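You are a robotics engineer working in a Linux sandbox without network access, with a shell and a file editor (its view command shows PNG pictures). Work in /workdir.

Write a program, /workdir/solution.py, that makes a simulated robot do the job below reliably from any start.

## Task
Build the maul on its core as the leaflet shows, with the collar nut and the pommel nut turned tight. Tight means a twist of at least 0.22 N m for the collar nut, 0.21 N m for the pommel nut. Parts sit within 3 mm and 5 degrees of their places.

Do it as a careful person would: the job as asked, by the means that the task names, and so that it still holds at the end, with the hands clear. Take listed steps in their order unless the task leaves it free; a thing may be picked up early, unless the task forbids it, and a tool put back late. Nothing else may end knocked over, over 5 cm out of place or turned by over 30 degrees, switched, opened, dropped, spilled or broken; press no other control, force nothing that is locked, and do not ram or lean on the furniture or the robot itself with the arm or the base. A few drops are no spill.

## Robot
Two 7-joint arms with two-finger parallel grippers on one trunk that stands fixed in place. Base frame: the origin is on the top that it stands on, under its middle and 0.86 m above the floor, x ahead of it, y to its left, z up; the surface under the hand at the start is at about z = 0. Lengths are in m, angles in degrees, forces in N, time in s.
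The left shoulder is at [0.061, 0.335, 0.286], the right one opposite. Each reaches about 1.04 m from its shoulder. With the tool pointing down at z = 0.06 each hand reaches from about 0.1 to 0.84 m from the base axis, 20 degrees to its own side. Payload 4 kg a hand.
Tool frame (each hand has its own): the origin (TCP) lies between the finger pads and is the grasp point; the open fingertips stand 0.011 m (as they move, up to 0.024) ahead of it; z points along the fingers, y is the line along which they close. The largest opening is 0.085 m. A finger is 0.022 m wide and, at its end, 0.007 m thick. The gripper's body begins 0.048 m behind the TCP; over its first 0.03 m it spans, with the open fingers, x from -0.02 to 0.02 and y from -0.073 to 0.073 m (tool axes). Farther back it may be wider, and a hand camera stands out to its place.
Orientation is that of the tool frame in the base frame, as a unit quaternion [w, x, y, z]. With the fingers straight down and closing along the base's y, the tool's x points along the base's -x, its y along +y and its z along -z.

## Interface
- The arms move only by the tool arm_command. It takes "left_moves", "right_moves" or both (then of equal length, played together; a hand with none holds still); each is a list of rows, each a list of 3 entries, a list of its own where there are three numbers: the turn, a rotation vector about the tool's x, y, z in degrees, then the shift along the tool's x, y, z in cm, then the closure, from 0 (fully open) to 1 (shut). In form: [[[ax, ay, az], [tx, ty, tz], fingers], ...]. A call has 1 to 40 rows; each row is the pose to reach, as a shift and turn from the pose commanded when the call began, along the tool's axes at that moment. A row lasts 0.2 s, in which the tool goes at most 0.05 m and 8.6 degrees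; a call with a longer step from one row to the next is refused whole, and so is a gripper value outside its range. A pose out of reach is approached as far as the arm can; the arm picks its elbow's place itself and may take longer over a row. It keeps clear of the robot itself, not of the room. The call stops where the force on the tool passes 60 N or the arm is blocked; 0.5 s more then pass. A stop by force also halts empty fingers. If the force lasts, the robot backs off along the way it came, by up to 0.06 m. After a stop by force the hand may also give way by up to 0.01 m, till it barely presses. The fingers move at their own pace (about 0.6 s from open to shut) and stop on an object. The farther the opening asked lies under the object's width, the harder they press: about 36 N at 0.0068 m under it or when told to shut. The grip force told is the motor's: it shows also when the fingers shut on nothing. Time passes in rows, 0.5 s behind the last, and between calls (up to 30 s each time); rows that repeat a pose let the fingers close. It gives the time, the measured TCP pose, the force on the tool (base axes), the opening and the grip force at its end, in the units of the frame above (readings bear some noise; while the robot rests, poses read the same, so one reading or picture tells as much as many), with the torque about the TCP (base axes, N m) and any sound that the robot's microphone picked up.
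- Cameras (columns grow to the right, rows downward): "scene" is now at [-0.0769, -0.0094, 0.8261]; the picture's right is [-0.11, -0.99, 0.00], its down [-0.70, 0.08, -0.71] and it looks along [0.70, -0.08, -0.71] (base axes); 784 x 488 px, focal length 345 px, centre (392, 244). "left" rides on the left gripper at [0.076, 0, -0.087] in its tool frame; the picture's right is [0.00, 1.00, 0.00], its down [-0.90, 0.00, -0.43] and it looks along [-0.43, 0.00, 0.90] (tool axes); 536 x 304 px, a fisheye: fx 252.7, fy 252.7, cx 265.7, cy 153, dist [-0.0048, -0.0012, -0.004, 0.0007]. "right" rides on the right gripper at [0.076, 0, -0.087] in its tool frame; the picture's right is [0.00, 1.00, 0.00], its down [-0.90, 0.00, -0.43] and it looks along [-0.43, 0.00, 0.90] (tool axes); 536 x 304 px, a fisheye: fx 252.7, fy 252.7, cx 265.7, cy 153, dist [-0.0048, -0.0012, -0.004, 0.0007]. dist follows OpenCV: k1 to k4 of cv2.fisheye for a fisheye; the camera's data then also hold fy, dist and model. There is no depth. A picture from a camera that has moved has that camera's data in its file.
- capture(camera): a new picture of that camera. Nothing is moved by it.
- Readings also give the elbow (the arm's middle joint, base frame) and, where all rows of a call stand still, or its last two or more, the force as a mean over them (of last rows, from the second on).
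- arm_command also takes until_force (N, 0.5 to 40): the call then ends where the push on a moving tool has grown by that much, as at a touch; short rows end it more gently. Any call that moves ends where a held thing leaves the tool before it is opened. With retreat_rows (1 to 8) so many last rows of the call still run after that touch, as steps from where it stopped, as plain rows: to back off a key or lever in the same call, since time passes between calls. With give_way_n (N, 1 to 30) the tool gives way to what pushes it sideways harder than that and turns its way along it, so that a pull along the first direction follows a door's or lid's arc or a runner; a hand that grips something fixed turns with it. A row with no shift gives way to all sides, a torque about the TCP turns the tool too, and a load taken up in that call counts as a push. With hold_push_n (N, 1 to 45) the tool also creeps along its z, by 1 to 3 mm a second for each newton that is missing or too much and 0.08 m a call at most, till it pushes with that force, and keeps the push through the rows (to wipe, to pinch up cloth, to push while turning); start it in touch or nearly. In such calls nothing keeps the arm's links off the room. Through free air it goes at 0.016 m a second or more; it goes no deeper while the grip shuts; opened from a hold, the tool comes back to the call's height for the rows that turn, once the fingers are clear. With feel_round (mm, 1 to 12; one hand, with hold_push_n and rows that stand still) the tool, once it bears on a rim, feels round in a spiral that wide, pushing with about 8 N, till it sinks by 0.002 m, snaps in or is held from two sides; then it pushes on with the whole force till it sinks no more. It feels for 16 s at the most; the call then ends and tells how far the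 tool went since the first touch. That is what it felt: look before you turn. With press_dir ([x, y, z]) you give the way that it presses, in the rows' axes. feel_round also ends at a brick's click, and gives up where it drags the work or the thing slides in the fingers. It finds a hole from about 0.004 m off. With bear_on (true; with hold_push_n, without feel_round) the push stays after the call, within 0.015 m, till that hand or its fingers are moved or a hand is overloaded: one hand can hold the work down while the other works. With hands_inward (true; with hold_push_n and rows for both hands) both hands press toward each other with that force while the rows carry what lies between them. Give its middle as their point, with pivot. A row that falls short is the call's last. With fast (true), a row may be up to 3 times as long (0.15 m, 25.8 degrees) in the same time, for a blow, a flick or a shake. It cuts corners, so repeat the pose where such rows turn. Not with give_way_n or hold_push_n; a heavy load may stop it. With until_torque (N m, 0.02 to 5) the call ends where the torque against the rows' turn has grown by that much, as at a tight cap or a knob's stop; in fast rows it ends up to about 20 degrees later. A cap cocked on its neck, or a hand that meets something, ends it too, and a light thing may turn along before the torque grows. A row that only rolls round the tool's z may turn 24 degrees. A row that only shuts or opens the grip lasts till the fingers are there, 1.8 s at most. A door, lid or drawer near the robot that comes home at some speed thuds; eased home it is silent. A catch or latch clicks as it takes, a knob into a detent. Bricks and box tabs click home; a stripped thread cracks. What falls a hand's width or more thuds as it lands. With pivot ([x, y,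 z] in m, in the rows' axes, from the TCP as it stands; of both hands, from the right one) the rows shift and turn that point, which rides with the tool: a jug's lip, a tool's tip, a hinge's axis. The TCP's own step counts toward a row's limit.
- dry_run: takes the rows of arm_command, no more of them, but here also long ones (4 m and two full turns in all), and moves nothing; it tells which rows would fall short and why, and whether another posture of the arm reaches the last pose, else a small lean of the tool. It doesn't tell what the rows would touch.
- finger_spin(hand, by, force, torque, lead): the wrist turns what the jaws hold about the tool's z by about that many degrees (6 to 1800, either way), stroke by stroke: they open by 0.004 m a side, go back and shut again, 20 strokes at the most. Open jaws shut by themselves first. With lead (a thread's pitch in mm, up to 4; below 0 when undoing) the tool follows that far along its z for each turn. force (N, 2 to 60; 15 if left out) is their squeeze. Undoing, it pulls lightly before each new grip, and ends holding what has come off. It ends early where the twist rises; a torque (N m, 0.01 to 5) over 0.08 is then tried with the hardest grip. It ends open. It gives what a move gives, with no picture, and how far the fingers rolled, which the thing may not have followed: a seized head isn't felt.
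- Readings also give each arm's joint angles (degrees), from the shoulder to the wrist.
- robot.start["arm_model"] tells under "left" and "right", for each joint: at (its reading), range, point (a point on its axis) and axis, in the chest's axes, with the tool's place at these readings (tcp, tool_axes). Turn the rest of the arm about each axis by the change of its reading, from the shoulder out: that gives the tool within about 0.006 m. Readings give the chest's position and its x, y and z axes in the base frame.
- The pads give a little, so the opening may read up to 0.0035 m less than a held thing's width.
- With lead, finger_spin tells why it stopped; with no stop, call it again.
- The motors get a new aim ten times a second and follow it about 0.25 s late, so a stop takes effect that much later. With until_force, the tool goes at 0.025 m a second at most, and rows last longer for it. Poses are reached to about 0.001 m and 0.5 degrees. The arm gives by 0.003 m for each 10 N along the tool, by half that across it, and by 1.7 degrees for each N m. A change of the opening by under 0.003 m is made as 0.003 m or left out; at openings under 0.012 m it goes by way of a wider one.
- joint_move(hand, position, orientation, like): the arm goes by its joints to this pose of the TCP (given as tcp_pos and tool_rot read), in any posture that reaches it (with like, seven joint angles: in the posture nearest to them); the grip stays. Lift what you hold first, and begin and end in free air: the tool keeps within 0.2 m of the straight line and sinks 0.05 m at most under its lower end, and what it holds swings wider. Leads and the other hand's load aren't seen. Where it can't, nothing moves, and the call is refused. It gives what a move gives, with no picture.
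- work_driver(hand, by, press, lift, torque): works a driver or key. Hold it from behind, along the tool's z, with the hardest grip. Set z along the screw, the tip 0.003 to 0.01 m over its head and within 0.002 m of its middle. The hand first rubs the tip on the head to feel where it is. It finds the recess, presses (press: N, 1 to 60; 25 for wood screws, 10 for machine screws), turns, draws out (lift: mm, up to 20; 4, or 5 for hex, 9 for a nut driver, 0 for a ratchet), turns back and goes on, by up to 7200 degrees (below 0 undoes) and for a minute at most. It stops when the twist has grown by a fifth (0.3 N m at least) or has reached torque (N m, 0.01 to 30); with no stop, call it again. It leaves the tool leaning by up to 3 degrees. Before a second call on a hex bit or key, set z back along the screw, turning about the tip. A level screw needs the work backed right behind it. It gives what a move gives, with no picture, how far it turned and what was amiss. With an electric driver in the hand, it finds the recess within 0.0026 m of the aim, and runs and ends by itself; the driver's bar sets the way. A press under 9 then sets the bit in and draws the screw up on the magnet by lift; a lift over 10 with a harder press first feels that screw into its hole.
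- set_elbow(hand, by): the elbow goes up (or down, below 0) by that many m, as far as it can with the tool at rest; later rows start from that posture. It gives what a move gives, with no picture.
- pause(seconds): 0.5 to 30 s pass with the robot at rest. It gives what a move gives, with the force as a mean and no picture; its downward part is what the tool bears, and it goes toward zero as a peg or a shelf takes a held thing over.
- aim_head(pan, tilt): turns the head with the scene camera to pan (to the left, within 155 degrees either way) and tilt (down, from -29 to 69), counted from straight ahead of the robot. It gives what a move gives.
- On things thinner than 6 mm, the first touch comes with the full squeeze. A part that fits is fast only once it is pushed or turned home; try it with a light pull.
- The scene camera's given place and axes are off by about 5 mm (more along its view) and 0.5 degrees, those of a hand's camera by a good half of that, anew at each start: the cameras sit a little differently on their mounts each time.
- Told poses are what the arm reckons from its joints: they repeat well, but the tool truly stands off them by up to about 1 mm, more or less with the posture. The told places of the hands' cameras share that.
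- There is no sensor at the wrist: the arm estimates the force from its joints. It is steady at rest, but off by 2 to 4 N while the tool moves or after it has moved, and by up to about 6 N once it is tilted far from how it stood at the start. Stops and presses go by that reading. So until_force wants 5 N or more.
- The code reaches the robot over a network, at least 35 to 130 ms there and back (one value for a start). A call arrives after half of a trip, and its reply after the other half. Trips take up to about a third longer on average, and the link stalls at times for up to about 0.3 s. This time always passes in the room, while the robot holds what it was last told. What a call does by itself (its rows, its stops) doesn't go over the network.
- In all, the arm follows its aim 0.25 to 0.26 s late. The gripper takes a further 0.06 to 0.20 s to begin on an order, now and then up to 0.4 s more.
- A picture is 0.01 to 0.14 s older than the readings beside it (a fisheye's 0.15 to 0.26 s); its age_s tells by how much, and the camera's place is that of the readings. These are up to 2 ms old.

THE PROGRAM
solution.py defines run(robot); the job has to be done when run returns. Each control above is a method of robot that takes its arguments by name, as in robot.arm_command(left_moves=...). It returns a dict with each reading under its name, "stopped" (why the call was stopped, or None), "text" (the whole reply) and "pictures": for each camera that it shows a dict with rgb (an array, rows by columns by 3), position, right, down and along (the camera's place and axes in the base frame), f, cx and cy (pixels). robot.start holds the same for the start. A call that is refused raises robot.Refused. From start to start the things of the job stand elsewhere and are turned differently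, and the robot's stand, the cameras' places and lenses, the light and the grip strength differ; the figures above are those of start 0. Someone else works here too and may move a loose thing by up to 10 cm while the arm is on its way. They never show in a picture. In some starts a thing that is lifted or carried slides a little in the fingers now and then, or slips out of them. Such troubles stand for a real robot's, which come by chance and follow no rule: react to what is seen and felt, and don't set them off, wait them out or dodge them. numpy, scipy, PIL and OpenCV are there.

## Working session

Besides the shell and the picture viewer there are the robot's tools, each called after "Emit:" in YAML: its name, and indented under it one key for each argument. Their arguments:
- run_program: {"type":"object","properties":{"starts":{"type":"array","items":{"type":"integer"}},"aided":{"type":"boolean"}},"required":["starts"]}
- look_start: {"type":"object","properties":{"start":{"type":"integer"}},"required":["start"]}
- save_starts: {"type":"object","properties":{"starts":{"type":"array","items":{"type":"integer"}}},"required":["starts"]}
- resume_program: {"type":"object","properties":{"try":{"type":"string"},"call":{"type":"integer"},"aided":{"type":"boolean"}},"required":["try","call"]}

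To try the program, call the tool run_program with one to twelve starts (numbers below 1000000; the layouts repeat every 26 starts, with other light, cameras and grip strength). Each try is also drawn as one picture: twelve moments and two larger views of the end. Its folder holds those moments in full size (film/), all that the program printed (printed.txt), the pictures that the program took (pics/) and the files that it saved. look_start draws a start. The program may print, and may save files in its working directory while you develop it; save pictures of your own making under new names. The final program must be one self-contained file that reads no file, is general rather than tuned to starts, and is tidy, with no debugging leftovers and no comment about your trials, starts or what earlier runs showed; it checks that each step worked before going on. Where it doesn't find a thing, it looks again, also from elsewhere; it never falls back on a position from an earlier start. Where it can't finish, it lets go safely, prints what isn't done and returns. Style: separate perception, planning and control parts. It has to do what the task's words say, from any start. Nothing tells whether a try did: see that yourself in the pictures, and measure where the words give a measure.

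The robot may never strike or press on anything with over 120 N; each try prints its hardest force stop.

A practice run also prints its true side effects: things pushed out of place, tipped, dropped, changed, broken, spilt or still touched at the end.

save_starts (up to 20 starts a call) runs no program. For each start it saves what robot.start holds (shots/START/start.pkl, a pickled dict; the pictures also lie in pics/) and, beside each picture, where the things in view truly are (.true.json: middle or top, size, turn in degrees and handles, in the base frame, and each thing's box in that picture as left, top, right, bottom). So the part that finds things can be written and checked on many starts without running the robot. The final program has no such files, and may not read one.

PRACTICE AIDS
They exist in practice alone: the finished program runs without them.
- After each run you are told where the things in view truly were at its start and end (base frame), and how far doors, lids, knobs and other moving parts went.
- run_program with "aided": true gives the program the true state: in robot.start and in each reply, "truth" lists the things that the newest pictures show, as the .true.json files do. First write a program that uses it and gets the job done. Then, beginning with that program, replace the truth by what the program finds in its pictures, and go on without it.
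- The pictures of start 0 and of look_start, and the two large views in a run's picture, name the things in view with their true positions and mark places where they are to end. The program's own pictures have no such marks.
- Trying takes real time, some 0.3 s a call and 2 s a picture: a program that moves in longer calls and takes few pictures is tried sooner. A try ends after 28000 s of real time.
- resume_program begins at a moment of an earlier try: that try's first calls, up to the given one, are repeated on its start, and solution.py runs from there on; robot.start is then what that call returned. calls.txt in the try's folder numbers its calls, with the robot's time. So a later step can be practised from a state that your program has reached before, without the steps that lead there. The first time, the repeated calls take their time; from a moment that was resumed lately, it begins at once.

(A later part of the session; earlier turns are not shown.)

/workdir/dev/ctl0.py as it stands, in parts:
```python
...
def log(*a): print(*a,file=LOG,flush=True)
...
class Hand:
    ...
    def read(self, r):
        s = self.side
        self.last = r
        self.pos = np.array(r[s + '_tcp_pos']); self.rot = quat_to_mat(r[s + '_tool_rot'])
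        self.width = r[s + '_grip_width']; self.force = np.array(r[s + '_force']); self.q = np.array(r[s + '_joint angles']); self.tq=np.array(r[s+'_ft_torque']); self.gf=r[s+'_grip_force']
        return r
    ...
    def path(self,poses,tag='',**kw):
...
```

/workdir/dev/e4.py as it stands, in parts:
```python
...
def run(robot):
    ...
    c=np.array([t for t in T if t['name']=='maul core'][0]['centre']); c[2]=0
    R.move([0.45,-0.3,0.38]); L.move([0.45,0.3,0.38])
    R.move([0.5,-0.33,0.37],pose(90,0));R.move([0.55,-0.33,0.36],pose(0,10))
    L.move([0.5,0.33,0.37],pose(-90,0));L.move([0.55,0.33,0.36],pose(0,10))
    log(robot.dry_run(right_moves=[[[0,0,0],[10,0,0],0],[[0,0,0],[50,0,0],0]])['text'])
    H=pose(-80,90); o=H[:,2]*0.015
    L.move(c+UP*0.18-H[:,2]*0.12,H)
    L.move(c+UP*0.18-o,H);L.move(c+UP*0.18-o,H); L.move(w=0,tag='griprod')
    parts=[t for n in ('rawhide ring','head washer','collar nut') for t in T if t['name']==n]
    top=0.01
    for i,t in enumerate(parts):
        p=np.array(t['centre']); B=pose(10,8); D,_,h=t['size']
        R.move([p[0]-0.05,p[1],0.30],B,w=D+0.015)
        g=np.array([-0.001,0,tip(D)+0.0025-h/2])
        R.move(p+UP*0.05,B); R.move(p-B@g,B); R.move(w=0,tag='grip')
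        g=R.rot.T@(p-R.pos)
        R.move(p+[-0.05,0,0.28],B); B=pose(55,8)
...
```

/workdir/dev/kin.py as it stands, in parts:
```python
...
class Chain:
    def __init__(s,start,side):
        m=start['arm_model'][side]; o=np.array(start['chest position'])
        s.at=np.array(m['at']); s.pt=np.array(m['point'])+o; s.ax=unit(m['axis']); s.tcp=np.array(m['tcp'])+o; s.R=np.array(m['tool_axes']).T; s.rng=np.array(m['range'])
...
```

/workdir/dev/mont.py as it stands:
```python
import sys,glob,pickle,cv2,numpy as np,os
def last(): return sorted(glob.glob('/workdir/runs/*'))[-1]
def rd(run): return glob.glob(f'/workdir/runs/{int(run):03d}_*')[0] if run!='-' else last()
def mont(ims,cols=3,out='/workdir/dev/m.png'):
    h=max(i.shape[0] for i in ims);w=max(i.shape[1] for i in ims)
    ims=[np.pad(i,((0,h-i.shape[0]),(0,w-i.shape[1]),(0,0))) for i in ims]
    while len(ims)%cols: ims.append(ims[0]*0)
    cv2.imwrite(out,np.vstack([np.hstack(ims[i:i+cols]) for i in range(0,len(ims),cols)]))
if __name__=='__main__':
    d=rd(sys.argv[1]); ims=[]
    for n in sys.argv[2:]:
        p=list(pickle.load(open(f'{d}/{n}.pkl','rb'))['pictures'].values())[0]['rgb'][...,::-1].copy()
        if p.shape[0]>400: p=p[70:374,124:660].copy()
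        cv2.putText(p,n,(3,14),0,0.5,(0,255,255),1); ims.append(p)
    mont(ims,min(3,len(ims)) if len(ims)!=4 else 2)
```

View /workdir/dev/m.png

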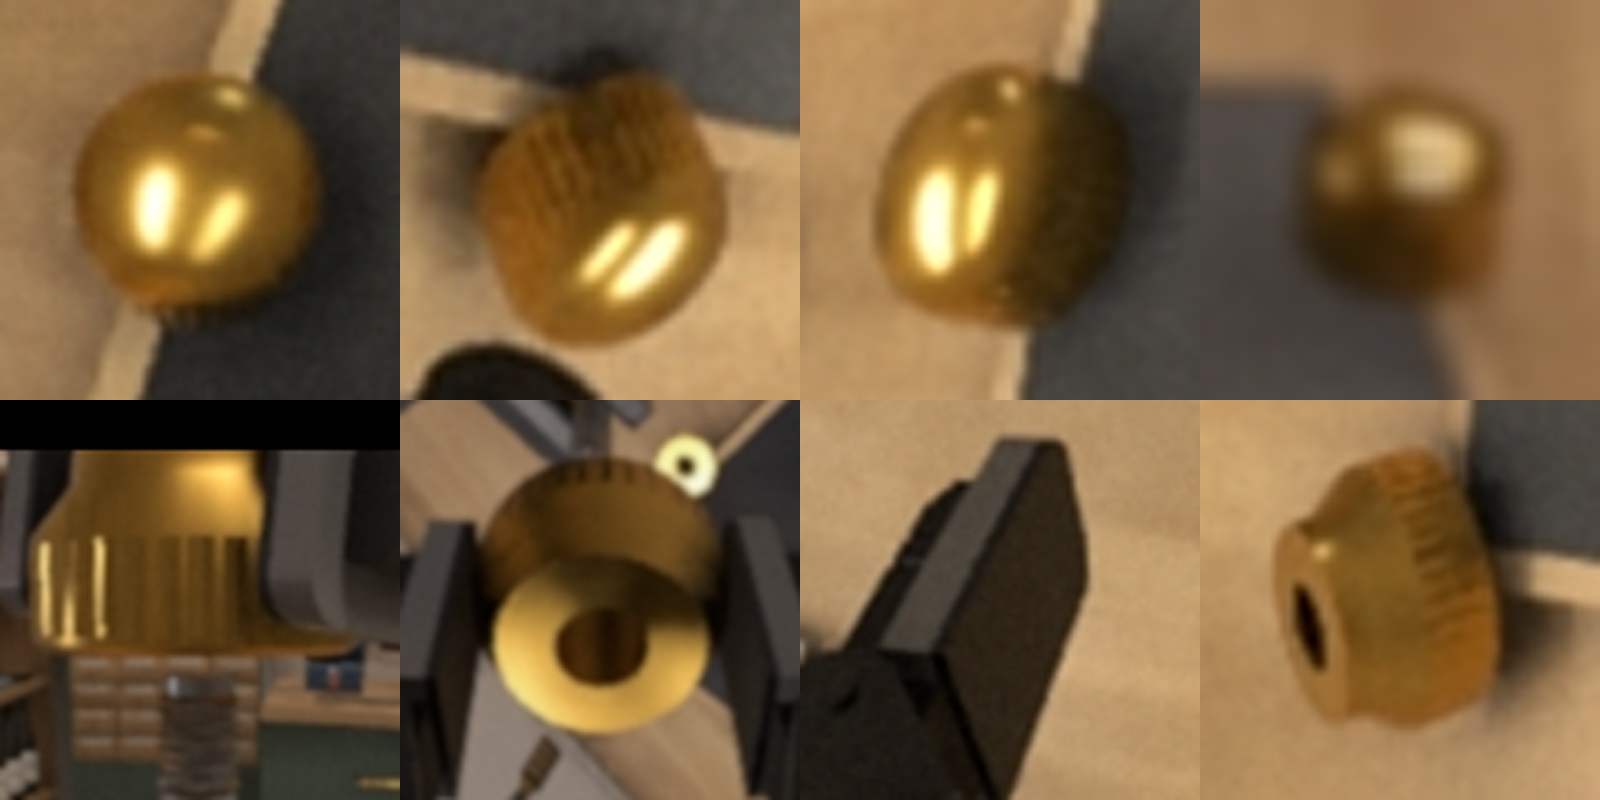

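```bash
mkdir -p /workdir/src && cd /workdir/dev && cat > per.py <<'E'
import math
import numpy as np
import cv2
from scipy.spatial.transform import Rotation as Rot
UP=np.array([0,0,1.]); MM=1e-3
def unit(v):
    v = np.asarray(v, float)
    return v / np.maximum(np.linalg.norm(v, axis=-1, keepdims=True),1e-12)

class View:
    def __init__(self, pic, shift=0.0):
        self.rgb = np.asarray(pic["rgb"])
        self.eye = np.array(pic["position"], float) + shift
        u, _, vt = np.linalg.svd(np.array([pic["right"], pic["down"], pic["along"]], float).T)
        self.rot = u @ vt
        self.f = np.array([pic["f"], pic.get("fy", pic["f"])], float)
        self.c = np.array([pic["cx"], pic["cy"]], float)
        self.dist = np.array(pic["dist"], float) if pic.get("model") == "fisheye" else None
        self.lab = cv2.cvtColor(self.rgb.astype(np.float32) / 255, cv2.COLOR_RGB2Lab)
        self.clear = np.ones(self.rgb.shape[:2], np.float32)
        self._edges = {}

    def _bend(self, th):
        k, t2 = self.dist, th * th
        return th * (1 + t2 * (k[0] + t2 * (k[1] + t2 * (k[2] + t2 * k[3]))))

    def project(self, pts):
        q = (np.asarray(pts, float) - self.eye) @ self.rot
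        if self.dist is None:
            return q[..., :2] / np.maximum(q[..., 2:], 1e-6) * self.f + self.c
        r = np.maximum(np.hypot(q[..., 0], q[..., 1]), 1e-12)
        return q[..., :2] * (self._bend(np.arctan2(r, q[..., 2])) / r)[..., None] * self.f + self.c

    def ray(self, px):
        m = (np.asarray(px, float) - self.c) / self.f
        if self.dist is None:
            return unit(np.concatenate([m, np.ones_like(m[..., :1])], -1)) @ self.rot.T
        r = np.maximum(np.linalg.norm(m, axis=-1, keepdims=True), 1e-12)
        th = r.copy()
        for _ in range(6):
            th += r - self._bend(th)
        return np.concatenate([m / r * np.sin(th), np.cos(th)], -1) @ self.rot.T

    def on_level(self, px, z):
        d = self.ray(px)
        return self.eye + d * ((z - self.eye[2]) / d[..., 2:])

    def edges(self, blur):
        if blur not in self._edges:
            self._edges[blur] = (cv2.GaussianBlur(self.edges(0), (0, 0), blur) * math.hypot(1, blur) if blur
                                 else edge_field(self.lab) * self.clear[..., None])
        return self._edges[blur]

def edge_field(lab):
    lab = cv2.GaussianBlur(lab * np.float32([1, 1.5, 1.5]), (0, 0), 0.8)
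    slope = (cv2.Scharr(lab, -1, 1, 0) + 1j * cv2.Scharr(lab, -1, 0, 1)) / 32
    field = (slope * slope).sum(-1)
    field /= cv2.dilate(abs(field), np.ones((3, 3))) + 9 * np.median(abs(field)) + 1e-6
    return np.dstack([field.real, field.imag])

def sample(image, px):
    px = np.asarray(px, np.float32)
    out = cv2.remap(image, px.reshape(-1, px.shape[-2], 2), None, cv2.INTER_LINEAR)
    return out.reshape(px.shape[:-1] + image.shape[2:])

def silhouette(circles, place, axis, eye):
    radii, centres = circles[:, 0], place + circles[:, 1:] * axis
    sight = centres.mean(0) - eye
    side = unit(np.cross(sight, axis + [1e-4, 0, 0]))
    count = int(12 + 1800 * radii.max())
    angle = (np.arange(count)[:, None] + 0.5) * 2 * np.pi / count
    normals = np.cos(angle) * side + np.sin(angle) * np.cross(unit(sight), side) - sight * radii.max() / (sight @ sight)
    radial = unit(normals - np.outer(normals @ axis, axis))
    points = centres[:, None] + radii[:, None, None] * radial
    outermost = np.argmax((points * normals).sum(-1), 0)
    return points[outermost, np.arange(count)], np.cross(axis, radial)

class Solid:
    def __init__(self, *groups):
        self.groups = [np.array(g, float) * MM for g in groups]
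    def __call__(self, place, axis, eye):
        curves = [silhouette(g, place, axis, eye) for g in self.groups]
        return [np.concatenate(c) for c in zip(*curves)]

def axis_of(state):
    return Rot.from_rotvec([state[3], state[4], 0]).apply(UP)

def match(shape, views, state, offsets, blur):
    total, seen = 0.0, 0.0
    axis = axis_of(state)
    for view in views:
        points, tangents = shape(state[:3], axis, view.eye)
        arm = points - state[:3]
        moves = [tangents] + [np.broadcast_to(e, arm.shape) for e in np.eye(3)] + [np.cross(e, arm) for e in np.eye(3)[:2]]
        px = view.project(points)
        slopes = (view.project(points + 1e-5 * np.array(moves)) - px) / 1e-5
        normal = 2 * np.arctan2(slopes[0, :, 0], -slopes[0, :, 1])
        found = sample(view.edges(blur), px + np.tensordot(offsets, slopes[1:], 1))
        total = total + found.reshape(len(offsets), -1) @ np.stack([np.cos(normal), np.sin(normal)], -1).ravel()
        seen += sample(view.clear, px).sum()
    return total, seen

def fit(shape, views, guess, spread, start=None, blurs=(3, 3, 2, 2, 1, 1, 1, 0, 0, 0, 0, 0, 0), seed=0, pw=0.5):
    rng = np.random.default_rng(seed)
    guess, spread = np.array(guess, float), np.array(spread, float)
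    mean, cov = np.zeros(5) if start is None else (start - guess) / spread, np.eye(5)
    for blur in blurs:
        steps = rng.standard_normal((150, 5)) @ np.linalg.cholesky(cov).T
        steps = np.concatenate([steps, -steps])
        score, _ = match(shape, views, guess + mean * spread, steps * spread, blur)
        best = steps[np.argsort(pw * ((mean + steps) ** 2).sum(1) - score)[:24]]
        mean = mean + best.mean(0)
        cov = 0.15 * cov + 0.85 * best.T @ best / len(best)
    state = guess + mean * spread
    score, seen = match(shape, views, state, np.zeros((1, 5)), 0)
    return state, float(score[0] / max(seen, 20))
def ring(D,h,hole,ch=0.5):
    r=D/2
    return Solid([(r-ch,-h/2),(r,-h/2+ch),(r,h/2-ch),(r-ch,h/2)],[(r-ch/2,h/2-ch/2)],[(hole/2,h/2)])
def dome(r=14,z0=0,h=24): return Solid([(r,-h/2)]+[(r*math.cos(a),z0+(h/2-z0)*math.sin(a)) for a in np.radians(np.arange(0,90,6))])
SH={'rawhide ring':ring(56,26,13),'head washer':ring(52,6,13),'pommel washer':ring(30,6,11),'yellow grip ring':ring(28,12,11),'red grip ring':ring(30,12,11),'blue grip ring':ring(33,12,11),'green grip ring':ring(35,12,11),'pink grip ring':ring(36,12,11),
'collar nut':Solid([(19,-12),(19,0),(14,12)],[(14,12)],[(6,12)]),'pommel nut':dome()}
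E
cat > dat.py <<'E'
import pickle,glob,os,numpy as np,cv2
from mont import mont
np.set_printoptions(suppress=True,linewidth=200,precision=2)
ST=[0,2,4,5,7,8,10,11,15,19,20,22]
def load(s):
    D={os.path.basename(f)[:-4]:pickle.load(open(f,'rb')) for f in sorted(glob.glob(f'/workdir/runs/013_start{s}/*.pkl'))}
    T={}
    for d in D.values():
        d['pic']=list(d['pictures'].values())[0]
        for t in d['truth']: T[(t['name'],tuple(t['centre']))]=t
    return D,list(T.values())
def draw(view,pts,c,r=40,out=200,extra=None):
    x,y=np.round(view.project(c)).astype(int); x=int(np.clip(x,0,view.rgb.shape[1]-1)); y=int(np.clip(y,0,view.rgb.shape[0]-1))
    p=np.pad(view.rgb[...,::-1],((r,r),(r,r),(0,0)))[y:y+2*r,x:x+2*r]
    k=out/2/r; p=cv2.resize(p,(out,out),interpolation=cv2.INTER_CUBIC)
    for P,col in ((pts,(255,255,0)),(extra,(0,0,255))):
      if P is not None:
        for q in view.project(P): cv2.circle(p,tuple(np.round((q-[x-r,y-r]+.5)*k-.5).astype(int).tolist()),1,col,-1)
    return p
E
cat > t7.py <<'E'
from per import *
from dat import *
import time
out={}
for s in ST:
    D,T=load(s)
    for h in 'rl':
        rows=[]
        for n,d in D.items():
            if n[0]!=h or n[1]!='p': continue
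            v=View(d['pic'])
            for t in T:
                if t['name'] not in SH or t['tilt']>0 or t['name']=='pommel nut': continue
                c=np.array(t['centre']); px=v.project(c)
                if not(60<px[0]<476 and 40<px[1]<150 or (abs(px[0]-266)<30 and 40<px[1]<230)) or np.linalg.norm(c-v.eye)>0.24: continue
                st,sc=fit(SH[t['name']],[v],[*c,0,0],[.004,.004,.004,1e-4,1e-4])
                rows.append((n,t['name'],c,st[:3],sc,v.eye,d['tool'][1]))
        A=[];b=[]
        for n,nm,c,p,sc,eye,R in rows:
            if sc<0.35: continue
            dd=unit(c-eye); W=np.eye(3)-0.9*np.outer(dd,dd); a=R.T@(p-eye)
            A.append(W@R@np.hstack([np.eye(3),np.cross(np.eye(3),a).T])); b.append(W@(c-p))
        A=np.vstack(A);b=np.concatenate(b); x=np.linalg.solve(A.T@A+np.diag([0,0,0,1,1,1])*(0.0005/0.005)**2,A.T@b)
        out[s,h]=x
        print(s,h,len(rows),np.mean([r[4] for r in rows]).round(2),x[:3]*1e3,np.degrees(x[3:]),'res',(np.std(A@x-b)*1e3).round(2), [(t['size'],t['tilt']) for t in T if t['name']=='pommel nut'])
pickle.dump(out,open('he.pkl','wb'))
E
time python3 t7.py
```

```text
0 r 8 0.76 [ 3.87 -4.55 -2.88] [-0.22 -0.24  0.17] res 0.35 []
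0 l 9 0.77 [-0.74  0.37 -0.57] [-0.04  0.03  0.03] res 0.3 []
2 r 9 0.78 [ 3.67 -0.63 -5.34] [-0.08 -0.07  0.1 ] res 0.26 []
2 l 12 0.81 [-4.24 -0.44  5.05] [ 0.01 -0.14  0.  ] res 0.31 []
4 r 15 0.82 [ 1.18 -1.23 -2.5 ] [-0.29  0.09 -0.1 ] res 0.48 []
4 l 18 0.82 [-2.5  -4.08  0.1 ] [-0.03  0.02 -0.18] res 0.38 []
5 r 8 0.8 [0.03 3.3  1.34] [ 0.38 -0.2   0.42] res 0.63 []
5 l 12 0.76 [-2.43  2.17  4.51] [ 0.09 -0.13  0.13] res 0.49 []
7 r 12 0.79 [0.06 4.36 0.69] [ 0.03  0.02 -0.03] res 0.37 []
7 l 3 0.83 [-0.91 -0.96 -0.64] [-0.02  0.04 -0.07] res 0.17 []
8 r 11 0.76 [-1.91  4.21 -1.71] [-0.11  0.11  0.03] res 0.5 []
8 l 10 0.68 [ 0.51 -1.87  1.36] [-0.22 -0.04 -0.27] res 0.72 []
10 r 2 0.75 [ 3.08 -0.83 -1.66] [-0.01 -0.    0.01] res 0.21 []
10 l 11 0.82 [-2.58 -1.5  -1.22] [-0.13  0.02 -0.05] res 0.35 []
11 r 10 0.78 [-0.8   0.52  5.96] [-0.1  -0.09 -0.27] res 0.45 []
11 l 12 0.73 [0.02 0.54 2.98] [-0.29 -0.1  -0.11] res 0.43 []
15 r 5 0.71 [ 3.11 -0.42 -2.51] [-0.05 -0.03 -0.2 ] res 0.39 []
15 l 15 0.81 [-3.96  0.32 -3.73] [ 0.08 -0.   -0.02] res 0.42 []
19 r 10 0.8 [-0.    1.08  1.27] [-0.04  0.01  0.12] res 0.63 []
19 l 19 0.78 [-0.84  0.31  0.01] [ 0.1  -0.06 -0.1 ] res 0.42 []
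20 r 9 0.78 [-2.74  1.66  0.1 ] [-0.11 -0.02 -0.07] res 0.41 []
20 l 10 0.76 [1.47 0.43 0.75] [ 0.03 -0.24 -0.04] res 0.42 []
22 r 12 0.78 [ 4.47 -3.29 -6.07] [-0.17  0.   -0.17] res 0.37 []
22 l 17 0.76 [ 3.08  2.82 -0.98] [-0.18  0.26  0.34] res 0.58 []
real	0m5.802s
user	0m5.751s
sys	0m0.315s
```

```bash
cd /workdir/dev && cat >> per.py <<'E'
def pad_outline(half=42.5,tip=11.5,th=6.5,wd=11,ln=37.5):
    segs=[]
    for s in (1,-1):
        c=np.array([(-wd,half,tip-ln),(-wd,half,tip),(wd,half,tip),(wd,half+th,tip),(wd,half+th,tip-ln),(wd,half,tip-ln)])*[1,s,1]*MM
        segs+=list(zip(c[:-1],c[1:]))
    t=np.linspace(0.15,0.85,10)[:,None]
    P=np.concatenate([a+(b-a)*t for a,b in segs]); T=np.concatenate([unit(b-a)+0*t for a,b in segs])
    return P,T
def calibrate(pic,tool,**kw):
    P,T=pad_outline(**kw); p,R=tool
    sh=lambda place,axis,eye:(place+P@R.T,T@R.T)
    v=View(pic)
    st,sc=fit(sh,[v],[*p,0,0],[.004,.004,.004,1e-6,1e-6],blurs=(5,5,3,3,2,2,1,1,1,0,0,0,0,0))
    return R.T@(p-st[:3]),sc,sh(st[:3],0,0)[0],v
E
cat > t8.py <<'E'
from per import *
from dat import *
he=pickle.load(open('he.pkl','rb')); E=[];ims=[]
for s in ST:
    D,T=load(s)
    for h in 'rl':
        r=[calibrate(D[h+n]['pic'],D[h+n]['tool']) for n in ('s0','s1','s2','r0')]
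        x=he[s,h]; ref=x[:3]+np.cross(x[3:],[-0.076,0,0.087])
        m=np.median([a[0] for a in r],0); E.append(m-ref)
        print(s,h,(m-ref)*1e3,np.std([a[0] for a in r],0)*1e3,np.array([a[1] for a in r]))
    if s<5:
      for k in (slice(0,50),slice(50,100)): ims.append(draw(r[0][3],r[0][2],r[0][2][k].mean(0),45,400))
print(np.mean(E,0)*1e3,np.std(E,0)*1e3); mont(ims[:4],4)
E
time python3 t8.py
```

```text
0 r [-0.78 -0.35  1.67] [0.14 0.21 0.22] [0.68 0.62 0.57 0.59]
0 l [0.08 0.01 1.05] [0.45 0.18 0.36] [0.6  0.61 0.61 0.58]
2 r [-0.69 -0.95  1.81] [0.21 0.33 0.11] [0.61 0.66 0.57 0.51]
2 l [0.09 0.12 0.37] [0.28 0.5  0.05] [0.61 0.56 0.56 0.52]
4 r [-0.46  0.59  1.03] [0.19 0.05 1.5 ] [0.53 0.64 0.6  0.56]
4 l [0.11 0.76 0.93] [0.19 0.1  0.09] [0.61 0.63 0.61 0.58]
5 r [-0.53 -1.24  2.49] [0.15 0.16 0.33] [0.63 0.61 0.59 0.51]
5 l [0.31 0.23 1.37] [0.3  0.18 0.19] [0.59 0.53 0.54 0.54]
7 r [-0.24 -0.94  1.31] [0.16 0.5  0.1 ] [0.65 0.66 0.59 0.53]
7 l [-0.24  0.18  2.64] [0.4  0.72 1.33] [0.54 0.62 0.6  0.58]
8 r [-0.51 -1.1   1.33] [0.21 0.13 0.17] [0.6  0.57 0.54 0.45]
8 l [-0.3   1.14  2.  ] [0.14 0.18 1.24] [0.49 0.57 0.51 0.49]
10 r [-0.43  0.17  2.22] [0.22 0.14 1.21] [0.5  0.53 0.48 0.46]
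10 l [-1.3   0.55  1.68] [0.04 0.06 0.15] [0.64 0.57 0.57 0.55]
11 r [0.17 0.39 0.42] [0.17 0.25 0.09] [0.62 0.63 0.54 0.58]
11 l [-1.71  0.52  1.75] [0.11 0.12 0.19] [0.58 0.62 0.54 0.56]
15 r [-0.9  -0.87  1.76] [0.33 0.24 0.12] [0.6  0.59 0.53 0.47]
15 l [ 1.46 -0.51  0.9 ] [0.32 0.37 1.38] [0.54 0.63 0.58 0.54]
19 r [ 0.05 -0.52  2.14] [0.16 0.27 0.12] [0.58 0.6  0.57 0.59]
19 l [-1.21  0.13  1.33] [0.14 0.51 1.27] [0.54 0.57 0.58 0.51]
20 r [ 0.19 -0.62  1.36] [0.17 0.15 0.24] [0.58 0.62 0.61 0.57]
20 l [-0.79 -0.04  1.47] [0.28 0.33 0.2 ] [0.61 0.61 0.57 0.58]
22 r [-0.77  0.19  1.7 ] [0.15 0.17 1.52] [0.52 0.67 0.57 0.54]
22 l [-0.23 -0.41  0.87] [0.12 0.13 0.05] [0.58 0.56 0.51 0.5 ]
[-0.36 -0.11  1.48] [0.63 0.62 0.57]
real	0m2.830s
user	0m2.884s
sys	0m0.167s
```

View /workdir/dev/m.png

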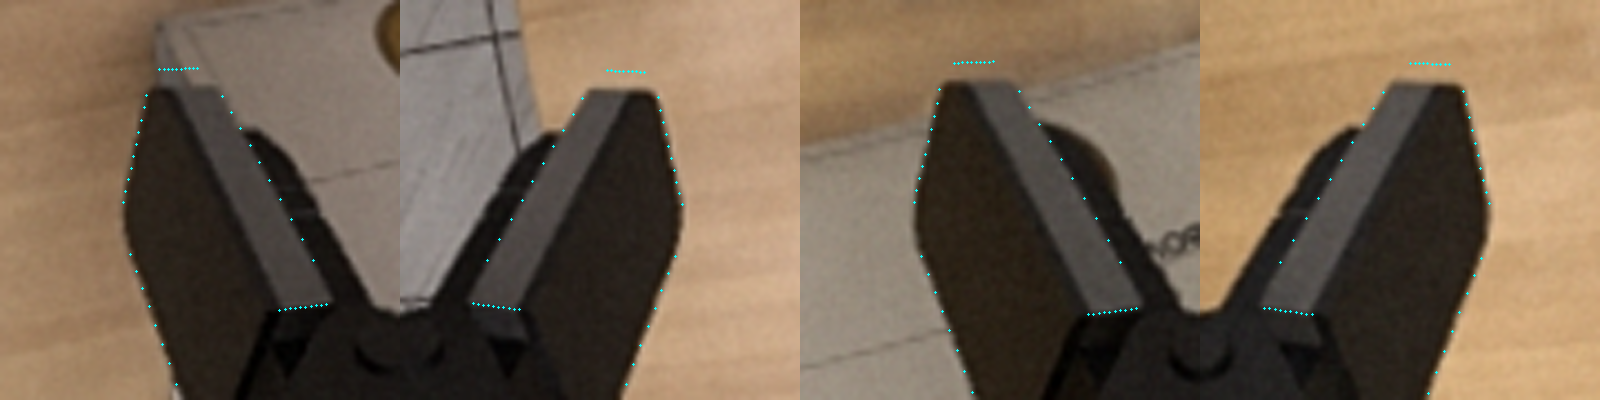

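```bash
cd /workdir/dev && cat > t9.py <<'E'
from per import *
from dat import *
he=pickle.load(open('he.pkl','rb'))
V=[]
for s in ST:
    D,T=load(s)
    for h in 'rl':
        x=he[s,h]; ref=x[:3]+np.cross(x[3:],[-0.076,0,0.087])
        for n in ('s1',):
            d=D[h+n]; V.append((View(d['pic'],d['tool'][1]@ref),d['tool']))
segs=[[(-11,42.5,-22),(-11,42.5,6),0],[(-7,42.5,11.5),(7,42.5,11.5),2],[(11,43.5,8.5),(11,49,8.5),2],[(11,50,6),(11,50,-22),1],[(11,43.5,-26),(11,49,-26),2],[(11,44,6),(11,44,-22),1]]
def geo(segs):
    t=np.linspace(0,1,10)[:,None]; P=[];T=[]
    for a,b,_ in segs:
        for s in (1,-1):
            a2,b2=np.array([a,b])*[1,s,1]*MM; P.append(a2+(b2-a2)*t);T.append(unit(b2-a2)+0*t)
    return np.concatenate(P),np.concatenate(T)
off=np.zeros((len(V),3))
for it in range(4):
    for k,(a,b,ax) in enumerate(segs):
        P,T=geo([segs[k]]); ds=np.arange(-3,3.01,0.1); tot=0
        for (v,(p,R)),o in zip(V,off):
            sh=lambda place,axis,eye:(place+P@R.T,T@R.T)
            tot=tot+match(sh,[v],np.r_[p+R@o,0,0],np.c_[ds[:,None]*MM*R[:,ax],0*ds,0*ds],1 if it==0 else 0)[0]
        d=ds[np.argmax(tot)]*np.eye(3)[ax]; segs[k]=[a+d,b+d,ax]
        if it==3: print(segs[k],tot.max()/20/len(V))
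    P,T=geo(segs)
    for i,(v,(p,R)) in enumerate(V):
        sh=lambda place,axis,eye:(place+P@R.T,T@R.T)
        st,sc=fit(sh,[v],[*p,0,0],[.002,.002,.002,1e-6,1e-6]); off[i]=R.T@(st[:3]-p)
    print(off.mean(0)*1e3,off.std(0)*1e3); off-=off.mean(0)
E
time python3 t9.py
```

```text
[-0.3   0.15  0.17] [0.65 0.69 0.56]
[-0.17  0.17  0.15] [0.65 0.7  0.58]
[-0.35  0.16  0.32] [0.65 0.7  0.56]
[array([-10.5,  42.5, -22. ]), array([-10.5,  42.5,   6. ]), 0] 0.7897654141004402
[array([-7. , 42.5, 10. ]), array([ 7. , 42.5, 10. ]), 2] 0.803357963180658
[array([11. , 43.5,  6.9]), array([11. , 49. ,  6.9]), 2] 0.6914061703791224
[array([11. , 49.7,  6. ]), array([ 11. ,  49.7, -22. ]), 1] 0.6081486912140709
[array([ 11. ,  43.5, -27.1]), array([ 11. ,  49. , -27.1]), 2] 0.5468702996945969
[array([11. , 44.7,  6. ]), array([ 11. ,  44.7, -22. ]), 1] 0.5005454395976415
[-0.54  0.16  0.51] [0.65 0.7  0.56]
real	0m1.731s
user	0m1.607s
sys	0m0.277s
```

```bash
cd /workdir/dev && python3 - <<'E'
s=open('per.py').read()
s=s[:s.index('def pad_outline')]
s+='''
PAD_EDGES=np.array([[(-10.7,42.5,-22),(-10.7,42.5,6)],[(-7,42.5,10.3),(7,42.5,10.3)],[(11,43.5,7.1),(11,49,7.1)],[(11,49.7,6),(11,49.7,-22)],[(11,44.5,-27),(11,49,-27)]])*MM
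def calibrate(pics):
    ends=np.concatenate([PAD_EDGES,PAD_EDGES*[1,-1,1]])
    P=np.linspace(ends[:,0],ends[:,1],10); T=np.broadcast_to(unit(ends[:,1]-ends[:,0]),P.shape).reshape(-1,3); P=P.reshape(-1,3)
    vs=[]
    for pic,(p,R) in pics:
        v=View(pic); v.eye=R.T@(v.eye-p); v.rot=R.T@v.rot; vs.append(v)
    st,sc=fit(lambda place,axis,eye:(place+P,T),vs,[0]*5,[.004,.004,.004,1e-6,1e-6],blurs=(5,5,3,3,2,2,1,1,1,0,0,0,0,0))
    return -st[:3],sc
def tip(w): return np.interp(w,[0,0.01,0.03,0.04,0.056,0.066,0.085],[0.025,0.025,0.0241,0.0231,0.0203,0.018,0.0115])
import itertools
def mkview(d,off,w=0.085):
    p,R=d['tool']; v=View(d['pic'],R@off); t=tip(w)
    for s in (1,-1):
        for box in ([(-.012,.012),(w/2-.001,w/2+.009),(t-.04,t-.001)],[(-.02,.02),(w/2-.003,w/2+.03),(-.06,t-.031)]):
            c=np.array(list(itertools.product(*box)))*[1,s,1]
            cv2.fillConvexPoly(v.clear,cv2.convexHull(np.int32(v.project(p+c@R.T))),0)
    return v
'''
open('per.py','w').write(s)
E
cat >> dat.py <<'E'
def views(s):
    from per import calibrate,mkview
    D,T=load(s); V={}
    for h in 'rl':
        off,sc=calibrate([(D[h+n]['pic'],D[h+n]['tool']) for n in ('s0','s1','s2')])
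        for n,d in D.items():
            if n[0]==h: V[n]=mkview(d,off); V[n].tool=d['tool']
    return V,T
E
cat > t10.py <<'E'
from per import *
from dat import *
import collections
res=collections.defaultdict(list); ims=[]; keep=[]
rng=np.random.default_rng(1)
for s in ST:
    V,T=views(s)
    for h in 'rl':
        for k in range(5):
            if f'{h}p{k}b' not in V: continue
            vs=[V[f'{h}p{k}a'],V[f'{h}p{k}b']]
            for t in T:
                c=np.array(t['centre'])
                if t['name'] not in SH or np.linalg.norm((c-vs[1].tool[0]-[.01,0,0])[:2])>0.05: continue
                g=np.r_[c[:2]+rng.normal(0,.002,2),0.007+t['size'][2]/2,0,0]
                st,sc=fit(SH[t['name']],vs,g,[.003,.003,.002,.25,.25])
                tl=np.degrees(np.hypot(*st[3:])); e=np.r_[(st[:3]-c)*1e3,tl-t['tilt'],sc]
                res[t['name']].append(e); keep.append((s,h,k,t,st))
                if abs(e[3])>5 or abs(e[:3]).max()>2.5:
                    print(s,h,k,t['name'],t['tilt'],e)
                    for v in vs: ims.append(draw(v,SH[t['name']](st[:3],axis_of(st),v.eye)[0],c,45))
for n,e in res.items(): print(n,len(e),np.mean(e,0),np.std(e,0))
mont(ims[:32],8); pickle.dump(keep,open('keep.pkl','wb'))
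E
time python3 t10.py
```

```text
0 r 0 pommel washer 0 [-0.92  0.42 -2.79  1.73  0.79]
0 r 2 collar nut 0 [1.   1.16 3.6  0.19 0.68]
0 l 0 blue grip ring 21 [ 0.18  0.07 -1.3  -6.29  0.72]
0 l 4 yellow grip ring 0 [-0.86 -0.67 -0.72  9.5   0.76]
2 r 2 head washer 0 [-0.65  0.71 -2.84  0.81  0.81]
2 l 2 red grip ring 0 [ 0.44 -0.23  0.05  5.83  0.73]
4 r 0 collar nut 20 [-0.61  1.66 -2.95 -1.22  0.77]
4 l 1 blue grip ring 0 [ 1.03 -0.6   2.71  2.87  0.68]
4 l 2 green grip ring 0 [-0.2  -0.64 -2.82  3.4   0.71]
5 r 0 pommel washer 30 [-0.49 -0.45 -2.56  2.08  0.73]
5 r 2 head washer 0 [-1.1  -1.43 -6.84 10.02  0.69]
5 r 3 rawhide ring 0 [0.86 0.46 1.25 5.13 0.72]
5 r 4 rawhide ring 14 [ 0.18 -0.9  -0.15  5.04  0.52]
5 l 2 yellow grip ring 0 [ 0.1  -0.11 -2.56  0.69  0.8 ]
5 l 3 pink grip ring 0 [ 0.33  0.33 -2.03  8.47  0.7 ]
5 l 4 green grip ring 0 [-1.49 -0.77 -6.58  9.11  0.71]
7 r 0 head washer 0 [-0.88  1.26 -2.92  2.02  0.83]
7 r 1 pommel washer 0 [-1.29  1.56 -3.65  3.15  0.83]
7 l 0 blue grip ring 26 [-1.3  -0.42 -3.87 -3.02  0.65]
7 l 1 yellow grip ring 0 [-0.75 -0.16 -2.    9.91  0.85]
7 l 4 blue grip ring 28 [-0.6  -0.12 -0.99 -7.44  0.73]
8 l 1 red grip ring 25 [  0.58   0.13  -0.52 -12.99   0.53]
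8 l 2 yellow grip ring 0 [-1.44 -1.56 -3.57  8.86  0.8 ]
8 l 4 green grip ring 0 [-0.07  0.27 -2.54  8.13  0.56]
10 r 1 collar nut 0 [ 1.32 -0.11  3.1   0.44  0.64]
10 l 2 yellow grip ring 0 [-2.01 -0.23 -4.22  5.37  0.79]
10 l 4 green grip ring 24 [-1.09  0.3  -2.74 -0.22  0.7 ]
11 r 0 head washer 18 [-0.54  0.67 -3.17 -0.71  0.79]
11 r 1 pommel washer 0 [-0.59  0.54 -2.99  3.09  0.84]
11 l 3 yellow grip ring 0 [-2.02 -0.48 -3.47  2.41  0.78]
11 l 4 green grip ring 0 [-2.4  -0.23 -6.81  4.47  0.66]
15 r 2 collar nut 0 [0.28 1.   3.76 1.35 0.65]
15 l 0 yellow grip ring 23 [ 1.71  0.54  1.01 -8.    0.67]
15 l 2 yellow grip ring 0 [ 0.52 -0.76 -2.15 10.33  0.84]
15 l 3 blue grip ring 0 [1.05 0.17 1.6  6.19 0.73]
15 l 4 yellow grip ring 0 [ 2.57 -0.33  2.56  6.39  0.83]
15 l 4 green grip ring 0 [ 1.55  0.46 -0.57  5.15  0.65]
19 r 1 pommel washer 0 [1.32 1.82 1.21 5.55 0.69]
19 l 1 red grip ring 25 [-1.53  0.51 -4.39 -1.46  0.69]
19 l 2 yellow grip ring 0 [-1.66  0.41 -2.5   8.43  0.82]
19 l 4 green grip ring 0 [0.22 0.28 0.68 5.18 0.62]
20 r 2 pommel washer 0 [-0.43  1.43 -2.81  0.36  0.83]
20 l 3 green grip ring 0 [ 0.17  0.85 -2.07  6.    0.63]
22 l 4 green grip ring 0 [-2.77  0.06 -8.13  3.2   0.68]
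pommel washer 12 [-0.35  0.74 -1.59  2.22  0.78] [0.79 0.67 1.61 1.44 0.06]
head washer 12 [-0.4   0.48 -1.93  1.95  0.78] [0.55 0.74 1.91 2.63 0.05]
collar nut 11 [0.18 0.78 0.7  0.49 0.72] [0.55 0.57 1.97 0.86 0.04]
rawhide ring 24 [-0.02  0.33 -0.13  1.13  0.68] [0.72 0.67 1.05 1.61 0.09]
blue grip ring 7 [-0.01 -0.18 -0.35 -1.21  0.71] [0.81 0.31 1.96 4.52 0.03]
pink grip ring 9 [-0.27  0.01 -0.67  1.77  0.74] [0.84 0.41 1.17 2.72 0.05]
yellow grip ring 20 [-0.14 -0.34 -1.01  3.66  0.77] [1.19 0.61 1.83 4.53 0.08]
green grip ring 11 [-0.69  0.05 -3.23  4.58  0.66] [1.19 0.46 2.63 2.55 0.04]
red grip ring 12 [-0.1   0.14 -0.95 -1.01  0.69] [0.8  0.5  1.43 4.7  0.06]
real	0m7.274s
user	0m7.404s
sys	0m0.373s
```

View /workdir/dev/m.png

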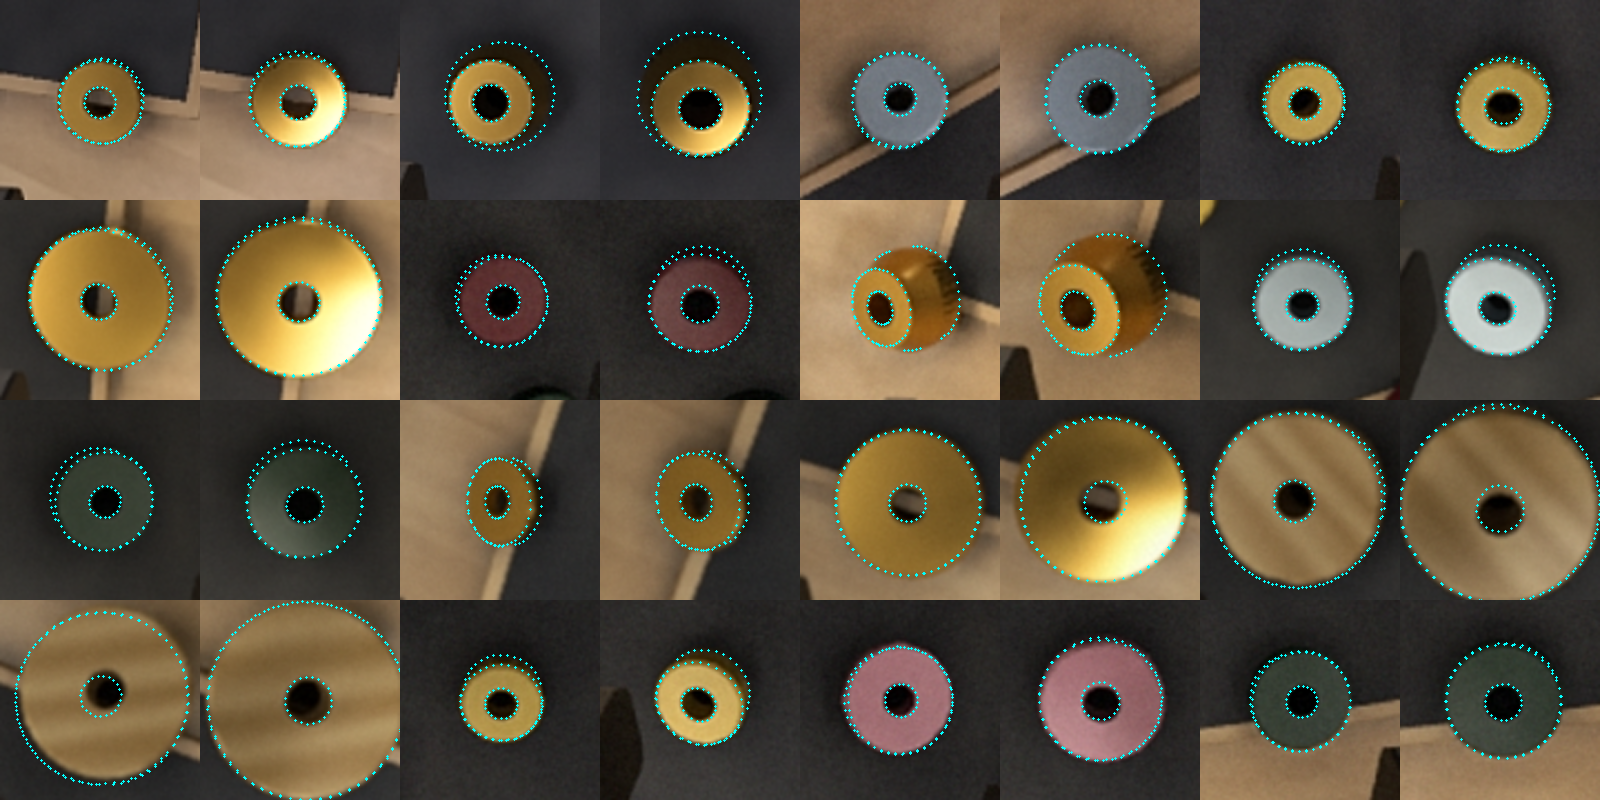

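```bash
cd /workdir/dev && python3 - <<'E'
s=open('per.py').read()
a=s.index('def silhouette'); b=s.index('def axis_of')
s=s[:a]+'''def frame_about(axis):
    x = unit(np.cross([0.0, 1.0, 0.0] if abs(axis[1]) < 0.9 else UP, axis))
    return np.column_stack([x, np.cross(axis, x), axis])

def circle(radius, z):
    angle = np.linspace(0, 2 * np.pi, 60, endpoint=False)
    return np.column_stack([radius * np.cos(angle), radius * np.sin(angle), np.full(60, z)])

def along_loop(loop, eye, spacing=0.012):
    loop = np.vstack([loop, loop[:1]])
    run = np.r_[0, np.cumsum(np.linalg.norm(np.diff(unit(loop - eye), axis=0), axis=1))]
    at = np.interp(np.linspace(0, run[-1], int(run[-1] / spacing) + 4, endpoint=False), run, np.arange(len(run)))
    step = np.diff(loop, axis=0)[at.astype(int)]
    return loop[at.astype(int)] + step * (at % 1)[:, None], unit(step)

class Solid:
    def __init__(self, profile, rims=()):
        self.skin = np.vstack([circle(*c) for c in profile]) * MM
        self.rims = [circle(*c) * MM for c in rims]
    def __call__(self, place, axis, eye):
        frame = frame_about(axis)
        eye = (eye - place) @ frame
        seen = (self.skin - eye) @ frame_about(unit(self.skin.mean(0) - eye))
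        hull = cv2.convexHull(np.float32(1000 * seen[:, :2] / seen[:, 2:]), returnPoints=False).ravel()
        points, tangents = along_loop(self.skin[hull], eye)
        if self.rims and unit(eye - self.rims[0].mean(0))[2] > 0.2:
            radius, _, top = self.rims[0][0]
            level = eye + (points - eye) * (top - eye[2]) / (points[:, 2:] - eye[2])
            apart = np.hypot(level[:, 0], level[:, 1]) > radius + 0.01 * np.linalg.norm(eye)
            curves = [(points[apart], tangents[apart])] + [along_loop(rim, eye) for rim in self.rims]
            points, tangents = (np.vstack(c) for c in zip(*curves))
        return place + points @ frame.T, tangents @ frame.T

'''+s[b:]
a=s.index('def ring('); b=s.index('PAD_EDGES=')
s=s[:a]+'''def ring(D,h,hole,ch=0.3):
    r=D/2
    return Solid([(r-ch,-h/2),(r,-h/2+ch),(r,h/2-ch),(r-ch,h/2)],[(r-ch,h/2-ch/2),(hole/2,h/2)])
def dome(r=14,z0=0,h=24): return Solid([(r,-h/2)]+[(r*math.cos(a),z0+(h/2-z0)*math.sin(a)) for a in np.radians(np.arange(0,90,8))])
SH={'rawhide ring':ring(56,26,13),'head washer':ring(52,6,13),'pommel washer':ring(30,6,11),'yellow grip ring':ring(28,12,11),'red grip ring':ring(30,12,11),'blue grip ring':ring(33,12,11),'green grip ring':ring(35,12,11),'pink grip ring':ring(36,12,11),
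'collar nut':Solid([(19,-12),(19,0),(14,12)],[(14,12),(6,12)]),'pommel nut':dome()}
'''+s[b:]
open('per.py','w').write(s)
E
cat > t11.py <<'E'
from per import *
from dat import *
import collections
acc=collections.defaultdict(list)
for s in ST:
    V,T=views(s)
    for n,v in V.items():
        if n[1]!='p': continue
        for t in T:
            if t['name'] not in SH or t['tilt']>0: continue
            c=np.array(t['centre']); px=v.project(c)
            if not(60<px[0]<476 and 40<px[1]<150 or (abs(px[0]-266)<30 and 40<px[1]<230)) or np.linalg.norm(c-v.eye)>0.22: continue
            st,sc=fit(SH[t['name']],[v],[*c,0,0],[.002,.002,1e-5,1e-4,1e-4])
            out=[]
            for rim in SH[t['name']].rims:
                r0,_,z=rim[0]; rs=r0+np.arange(-1.2,1.21,0.1)*MM
                sc=[match(lambda p,a,e:along_loop(circle(r,z)+p,e,0.004),[v],st,np.zeros((1,5)),0) for r in rs]
                out.append(rs[np.argmax([a[0]/b for a,b in sc])]*2e3)
            acc[t['name']].append(out)
for n,e in acc.items(): print(n,len(e),np.median(e,0),np.std(e,0))
E
time python3 t11.py
```

```text
pommel washer 21 [29.2 10.2] [0.31 0.29]
collar nut 16 [28.5 11.9] [0.18 0.27]
rawhide ring 43 [56.  12.4] [0.64 0.21]
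red grip ring 29 [29.8 10.4] [0.6  0.18]
blue grip ring 20 [32.4 10.4] [0.22 0.24]
yellow grip ring 42 [27.7 10.4] [0.27 0.25]
green grip ring 33 [33.6 10.6] [0.56 0.19]
head washer 18 [51.4 12.2] [0.37 0.19]
pink grip ring 7 [35.8 10.2] [0.24 0.21]
real	0m8.580s
user	0m8.635s
sys	0m0.427s
```

```bash
cd /workdir/dev && python3 - <<'E'
s=open('per.py').read()
a=s.index('def ring('); b=s.index('PAD_EDGES=')
s=s[:a]+'''def ring(D,h,hole,ch=0.4):
    r=D/2
    return Solid([(r-ch,-h/2),(r,-h/2+ch),(r,h/2-ch),(r-ch,h/2)],[(r-ch,h/2),(hole/2,h/2)])
def dome(r=14,z0=0,h=24): return Solid([(r,-h/2)]+[(r*math.cos(a),z0+(h/2-z0)*math.sin(a)) for a in np.radians(np.arange(0,90,8))])
SH={'rawhide ring':ring(56.3,26,12.4),'head washer':ring(52,6,12.3),'pommel washer':ring(30,6,10.3),'yellow grip ring':ring(28.2,12,10.4),'red grip ring':ring(30.4,12,10.4),'blue grip ring':ring(33,12,10.4),'green grip ring':ring(34.7,12,10.4),'pink grip ring':ring(36.3,12,10.4),
'collar nut':Solid([(19,-12),(19,0),(14.3,12)],[(14.3,12),(6,12)]),'pommel nut':dome()}
'''+s[b:]
open('per.py','w').write(s)
E
cat > t12.py <<'E'
from per import *
from dat import *
import collections
acc=collections.defaultdict(list)
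def chroma(rgb):
    l=np.log(np.asarray(rgb,float)+4); return np.stack([l[...,0]-l[...,1],l[...,1]-l[...,2],l[...,1]],-1)
G=np.stack(np.meshgrid(np.arange(.45,.88,.01),np.arange(-.55,.5,.01),[0],indexing='ij'),-1).reshape(-1,3)
for s in ST:
    V,T=views(s)
    for n,v in V.items():
        if n[1]=='r': continue
        px=v.project(G); c=chroma(sample(v.rgb,px)[sample(v.clear,px)>.99]); c=c[c[:,2]>np.percentile(c[:,2],60)]; ref=np.median(c,0); acc['table'].append(ref)
        for t in T:
            if t['name'] not in SH: continue
            c=np.array(t['centre']); px=v.project(c)
            if not(30<px[0]<506 and 20<px[1]<170) or unit(v.eye-c)[2]<0.8: continue
            st,sc=fit(SH[t['name']],[v],[*c,0,0],[.002,.002,1e-5,.2,.2],blurs=(2,1,1,0,0,0))
            P=st[:3]+circle(.01,t['size'][2]/2)@frame_about(axis_of(st)).T
            acc[t['name']].append(np.median(chroma(sample(v.rgb,v.project(P))),0)-ref)
for n,e in acc.items(): print(n,len(e),*np.percentile(e,[0,5,50,95,100],axis=0).T)
E
time python3 t12.py; grep -h "washer\|nut" lst.txt | sed 's/\[0.0[0-9]*, 0.0[0-9]*, 0.0[0-9]*\]//' | sort -k3 | tail -8; grep -c "pommel nut" lst.txt
```

```text
table 312 [0.16 0.17 0.21 0.26 0.27] [0.23 0.28 0.36 0.4  0.42] [4.75 4.84 5.   5.16 5.3 ]
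head washer 51 [-0.22 -0.21  0.06  0.14  0.16] [-0.39 -0.24  0.47  0.58  0.64] [-0.61 -0.55 -0.06  0.53  0.58]
pommel washer 63 [-0.21 -0.21  0.06  0.17  0.22] [-0.35 -0.06  0.47  0.62  0.77] [-0.78 -0.62 -0.11  0.57  0.6 ]
collar nut 48 [-0.24 -0.2   0.05  0.11  0.12] [-0.31 -0.18  0.41  0.52  0.54] [-0.56 -0.48 -0.02  0.55  0.61]
rawhide ring 163 [-0.05 -0.03 -0.01  0.01  0.03] [-0.06 -0.04  0.07  0.11  0.15] [-0.25 -0.11  0.03  0.14  0.17]
red grip ring 111 [0.1  0.16 0.5  0.73 0.87] [-0.45 -0.41 -0.36 -0.32 -0.14] [-1.81 -1.59 -1.11 -0.65 -0.53]
green grip ring 107 [-0.53 -0.46 -0.38 -0.27 -0.15] [-0.23 -0.21 -0.14 -0.06 -0.03] [-1.01 -0.92 -0.71 -0.43 -0.3 ]
blue grip ring 110 [-0.29 -0.28 -0.27 -0.26 -0.24] [-0.4  -0.39 -0.38 -0.35 -0.34] [-0.25 -0.06  0.13  0.27  0.31]
yellow grip ring 119 [-0.07 -0.05 -0.03 -0.01  0.01] [0.17 0.24 0.36 0.53 0.58] [-0.18 -0.1   0.14  0.27  0.29]
pink grip ring 31 [0.08 0.09 0.14 0.19 0.2 ] [-0.41 -0.41 -0.39 -0.37 -0.36] [-0.39 -0.27 -0.06  0.06  0.08]
   head washer [0.711, -0.217, 0.011]  -35.0 0 {}
   head washer [0.712, -0.136, 0.011]  158.0 0 {}
   collar nut [0.712, -0.322, 0.02]  101.0 0 {}
   collar nut [0.739, -0.041, 0.02]  71.0 0 {}
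   head washer [0.784, -0.29, 0.011]  30.0 0 {}
   pommel washer [0.791, -0.135, 0.011]  98.0 0 {}
   pommel washer [0.804, -0.085, 0.008]  155.0 22 {}
   pommel washer [0.807, -0.299, 0.008]  -29.0 21 {}
0
real	0m8.957s
user	0m9.066s
sys	0m0.394s
```

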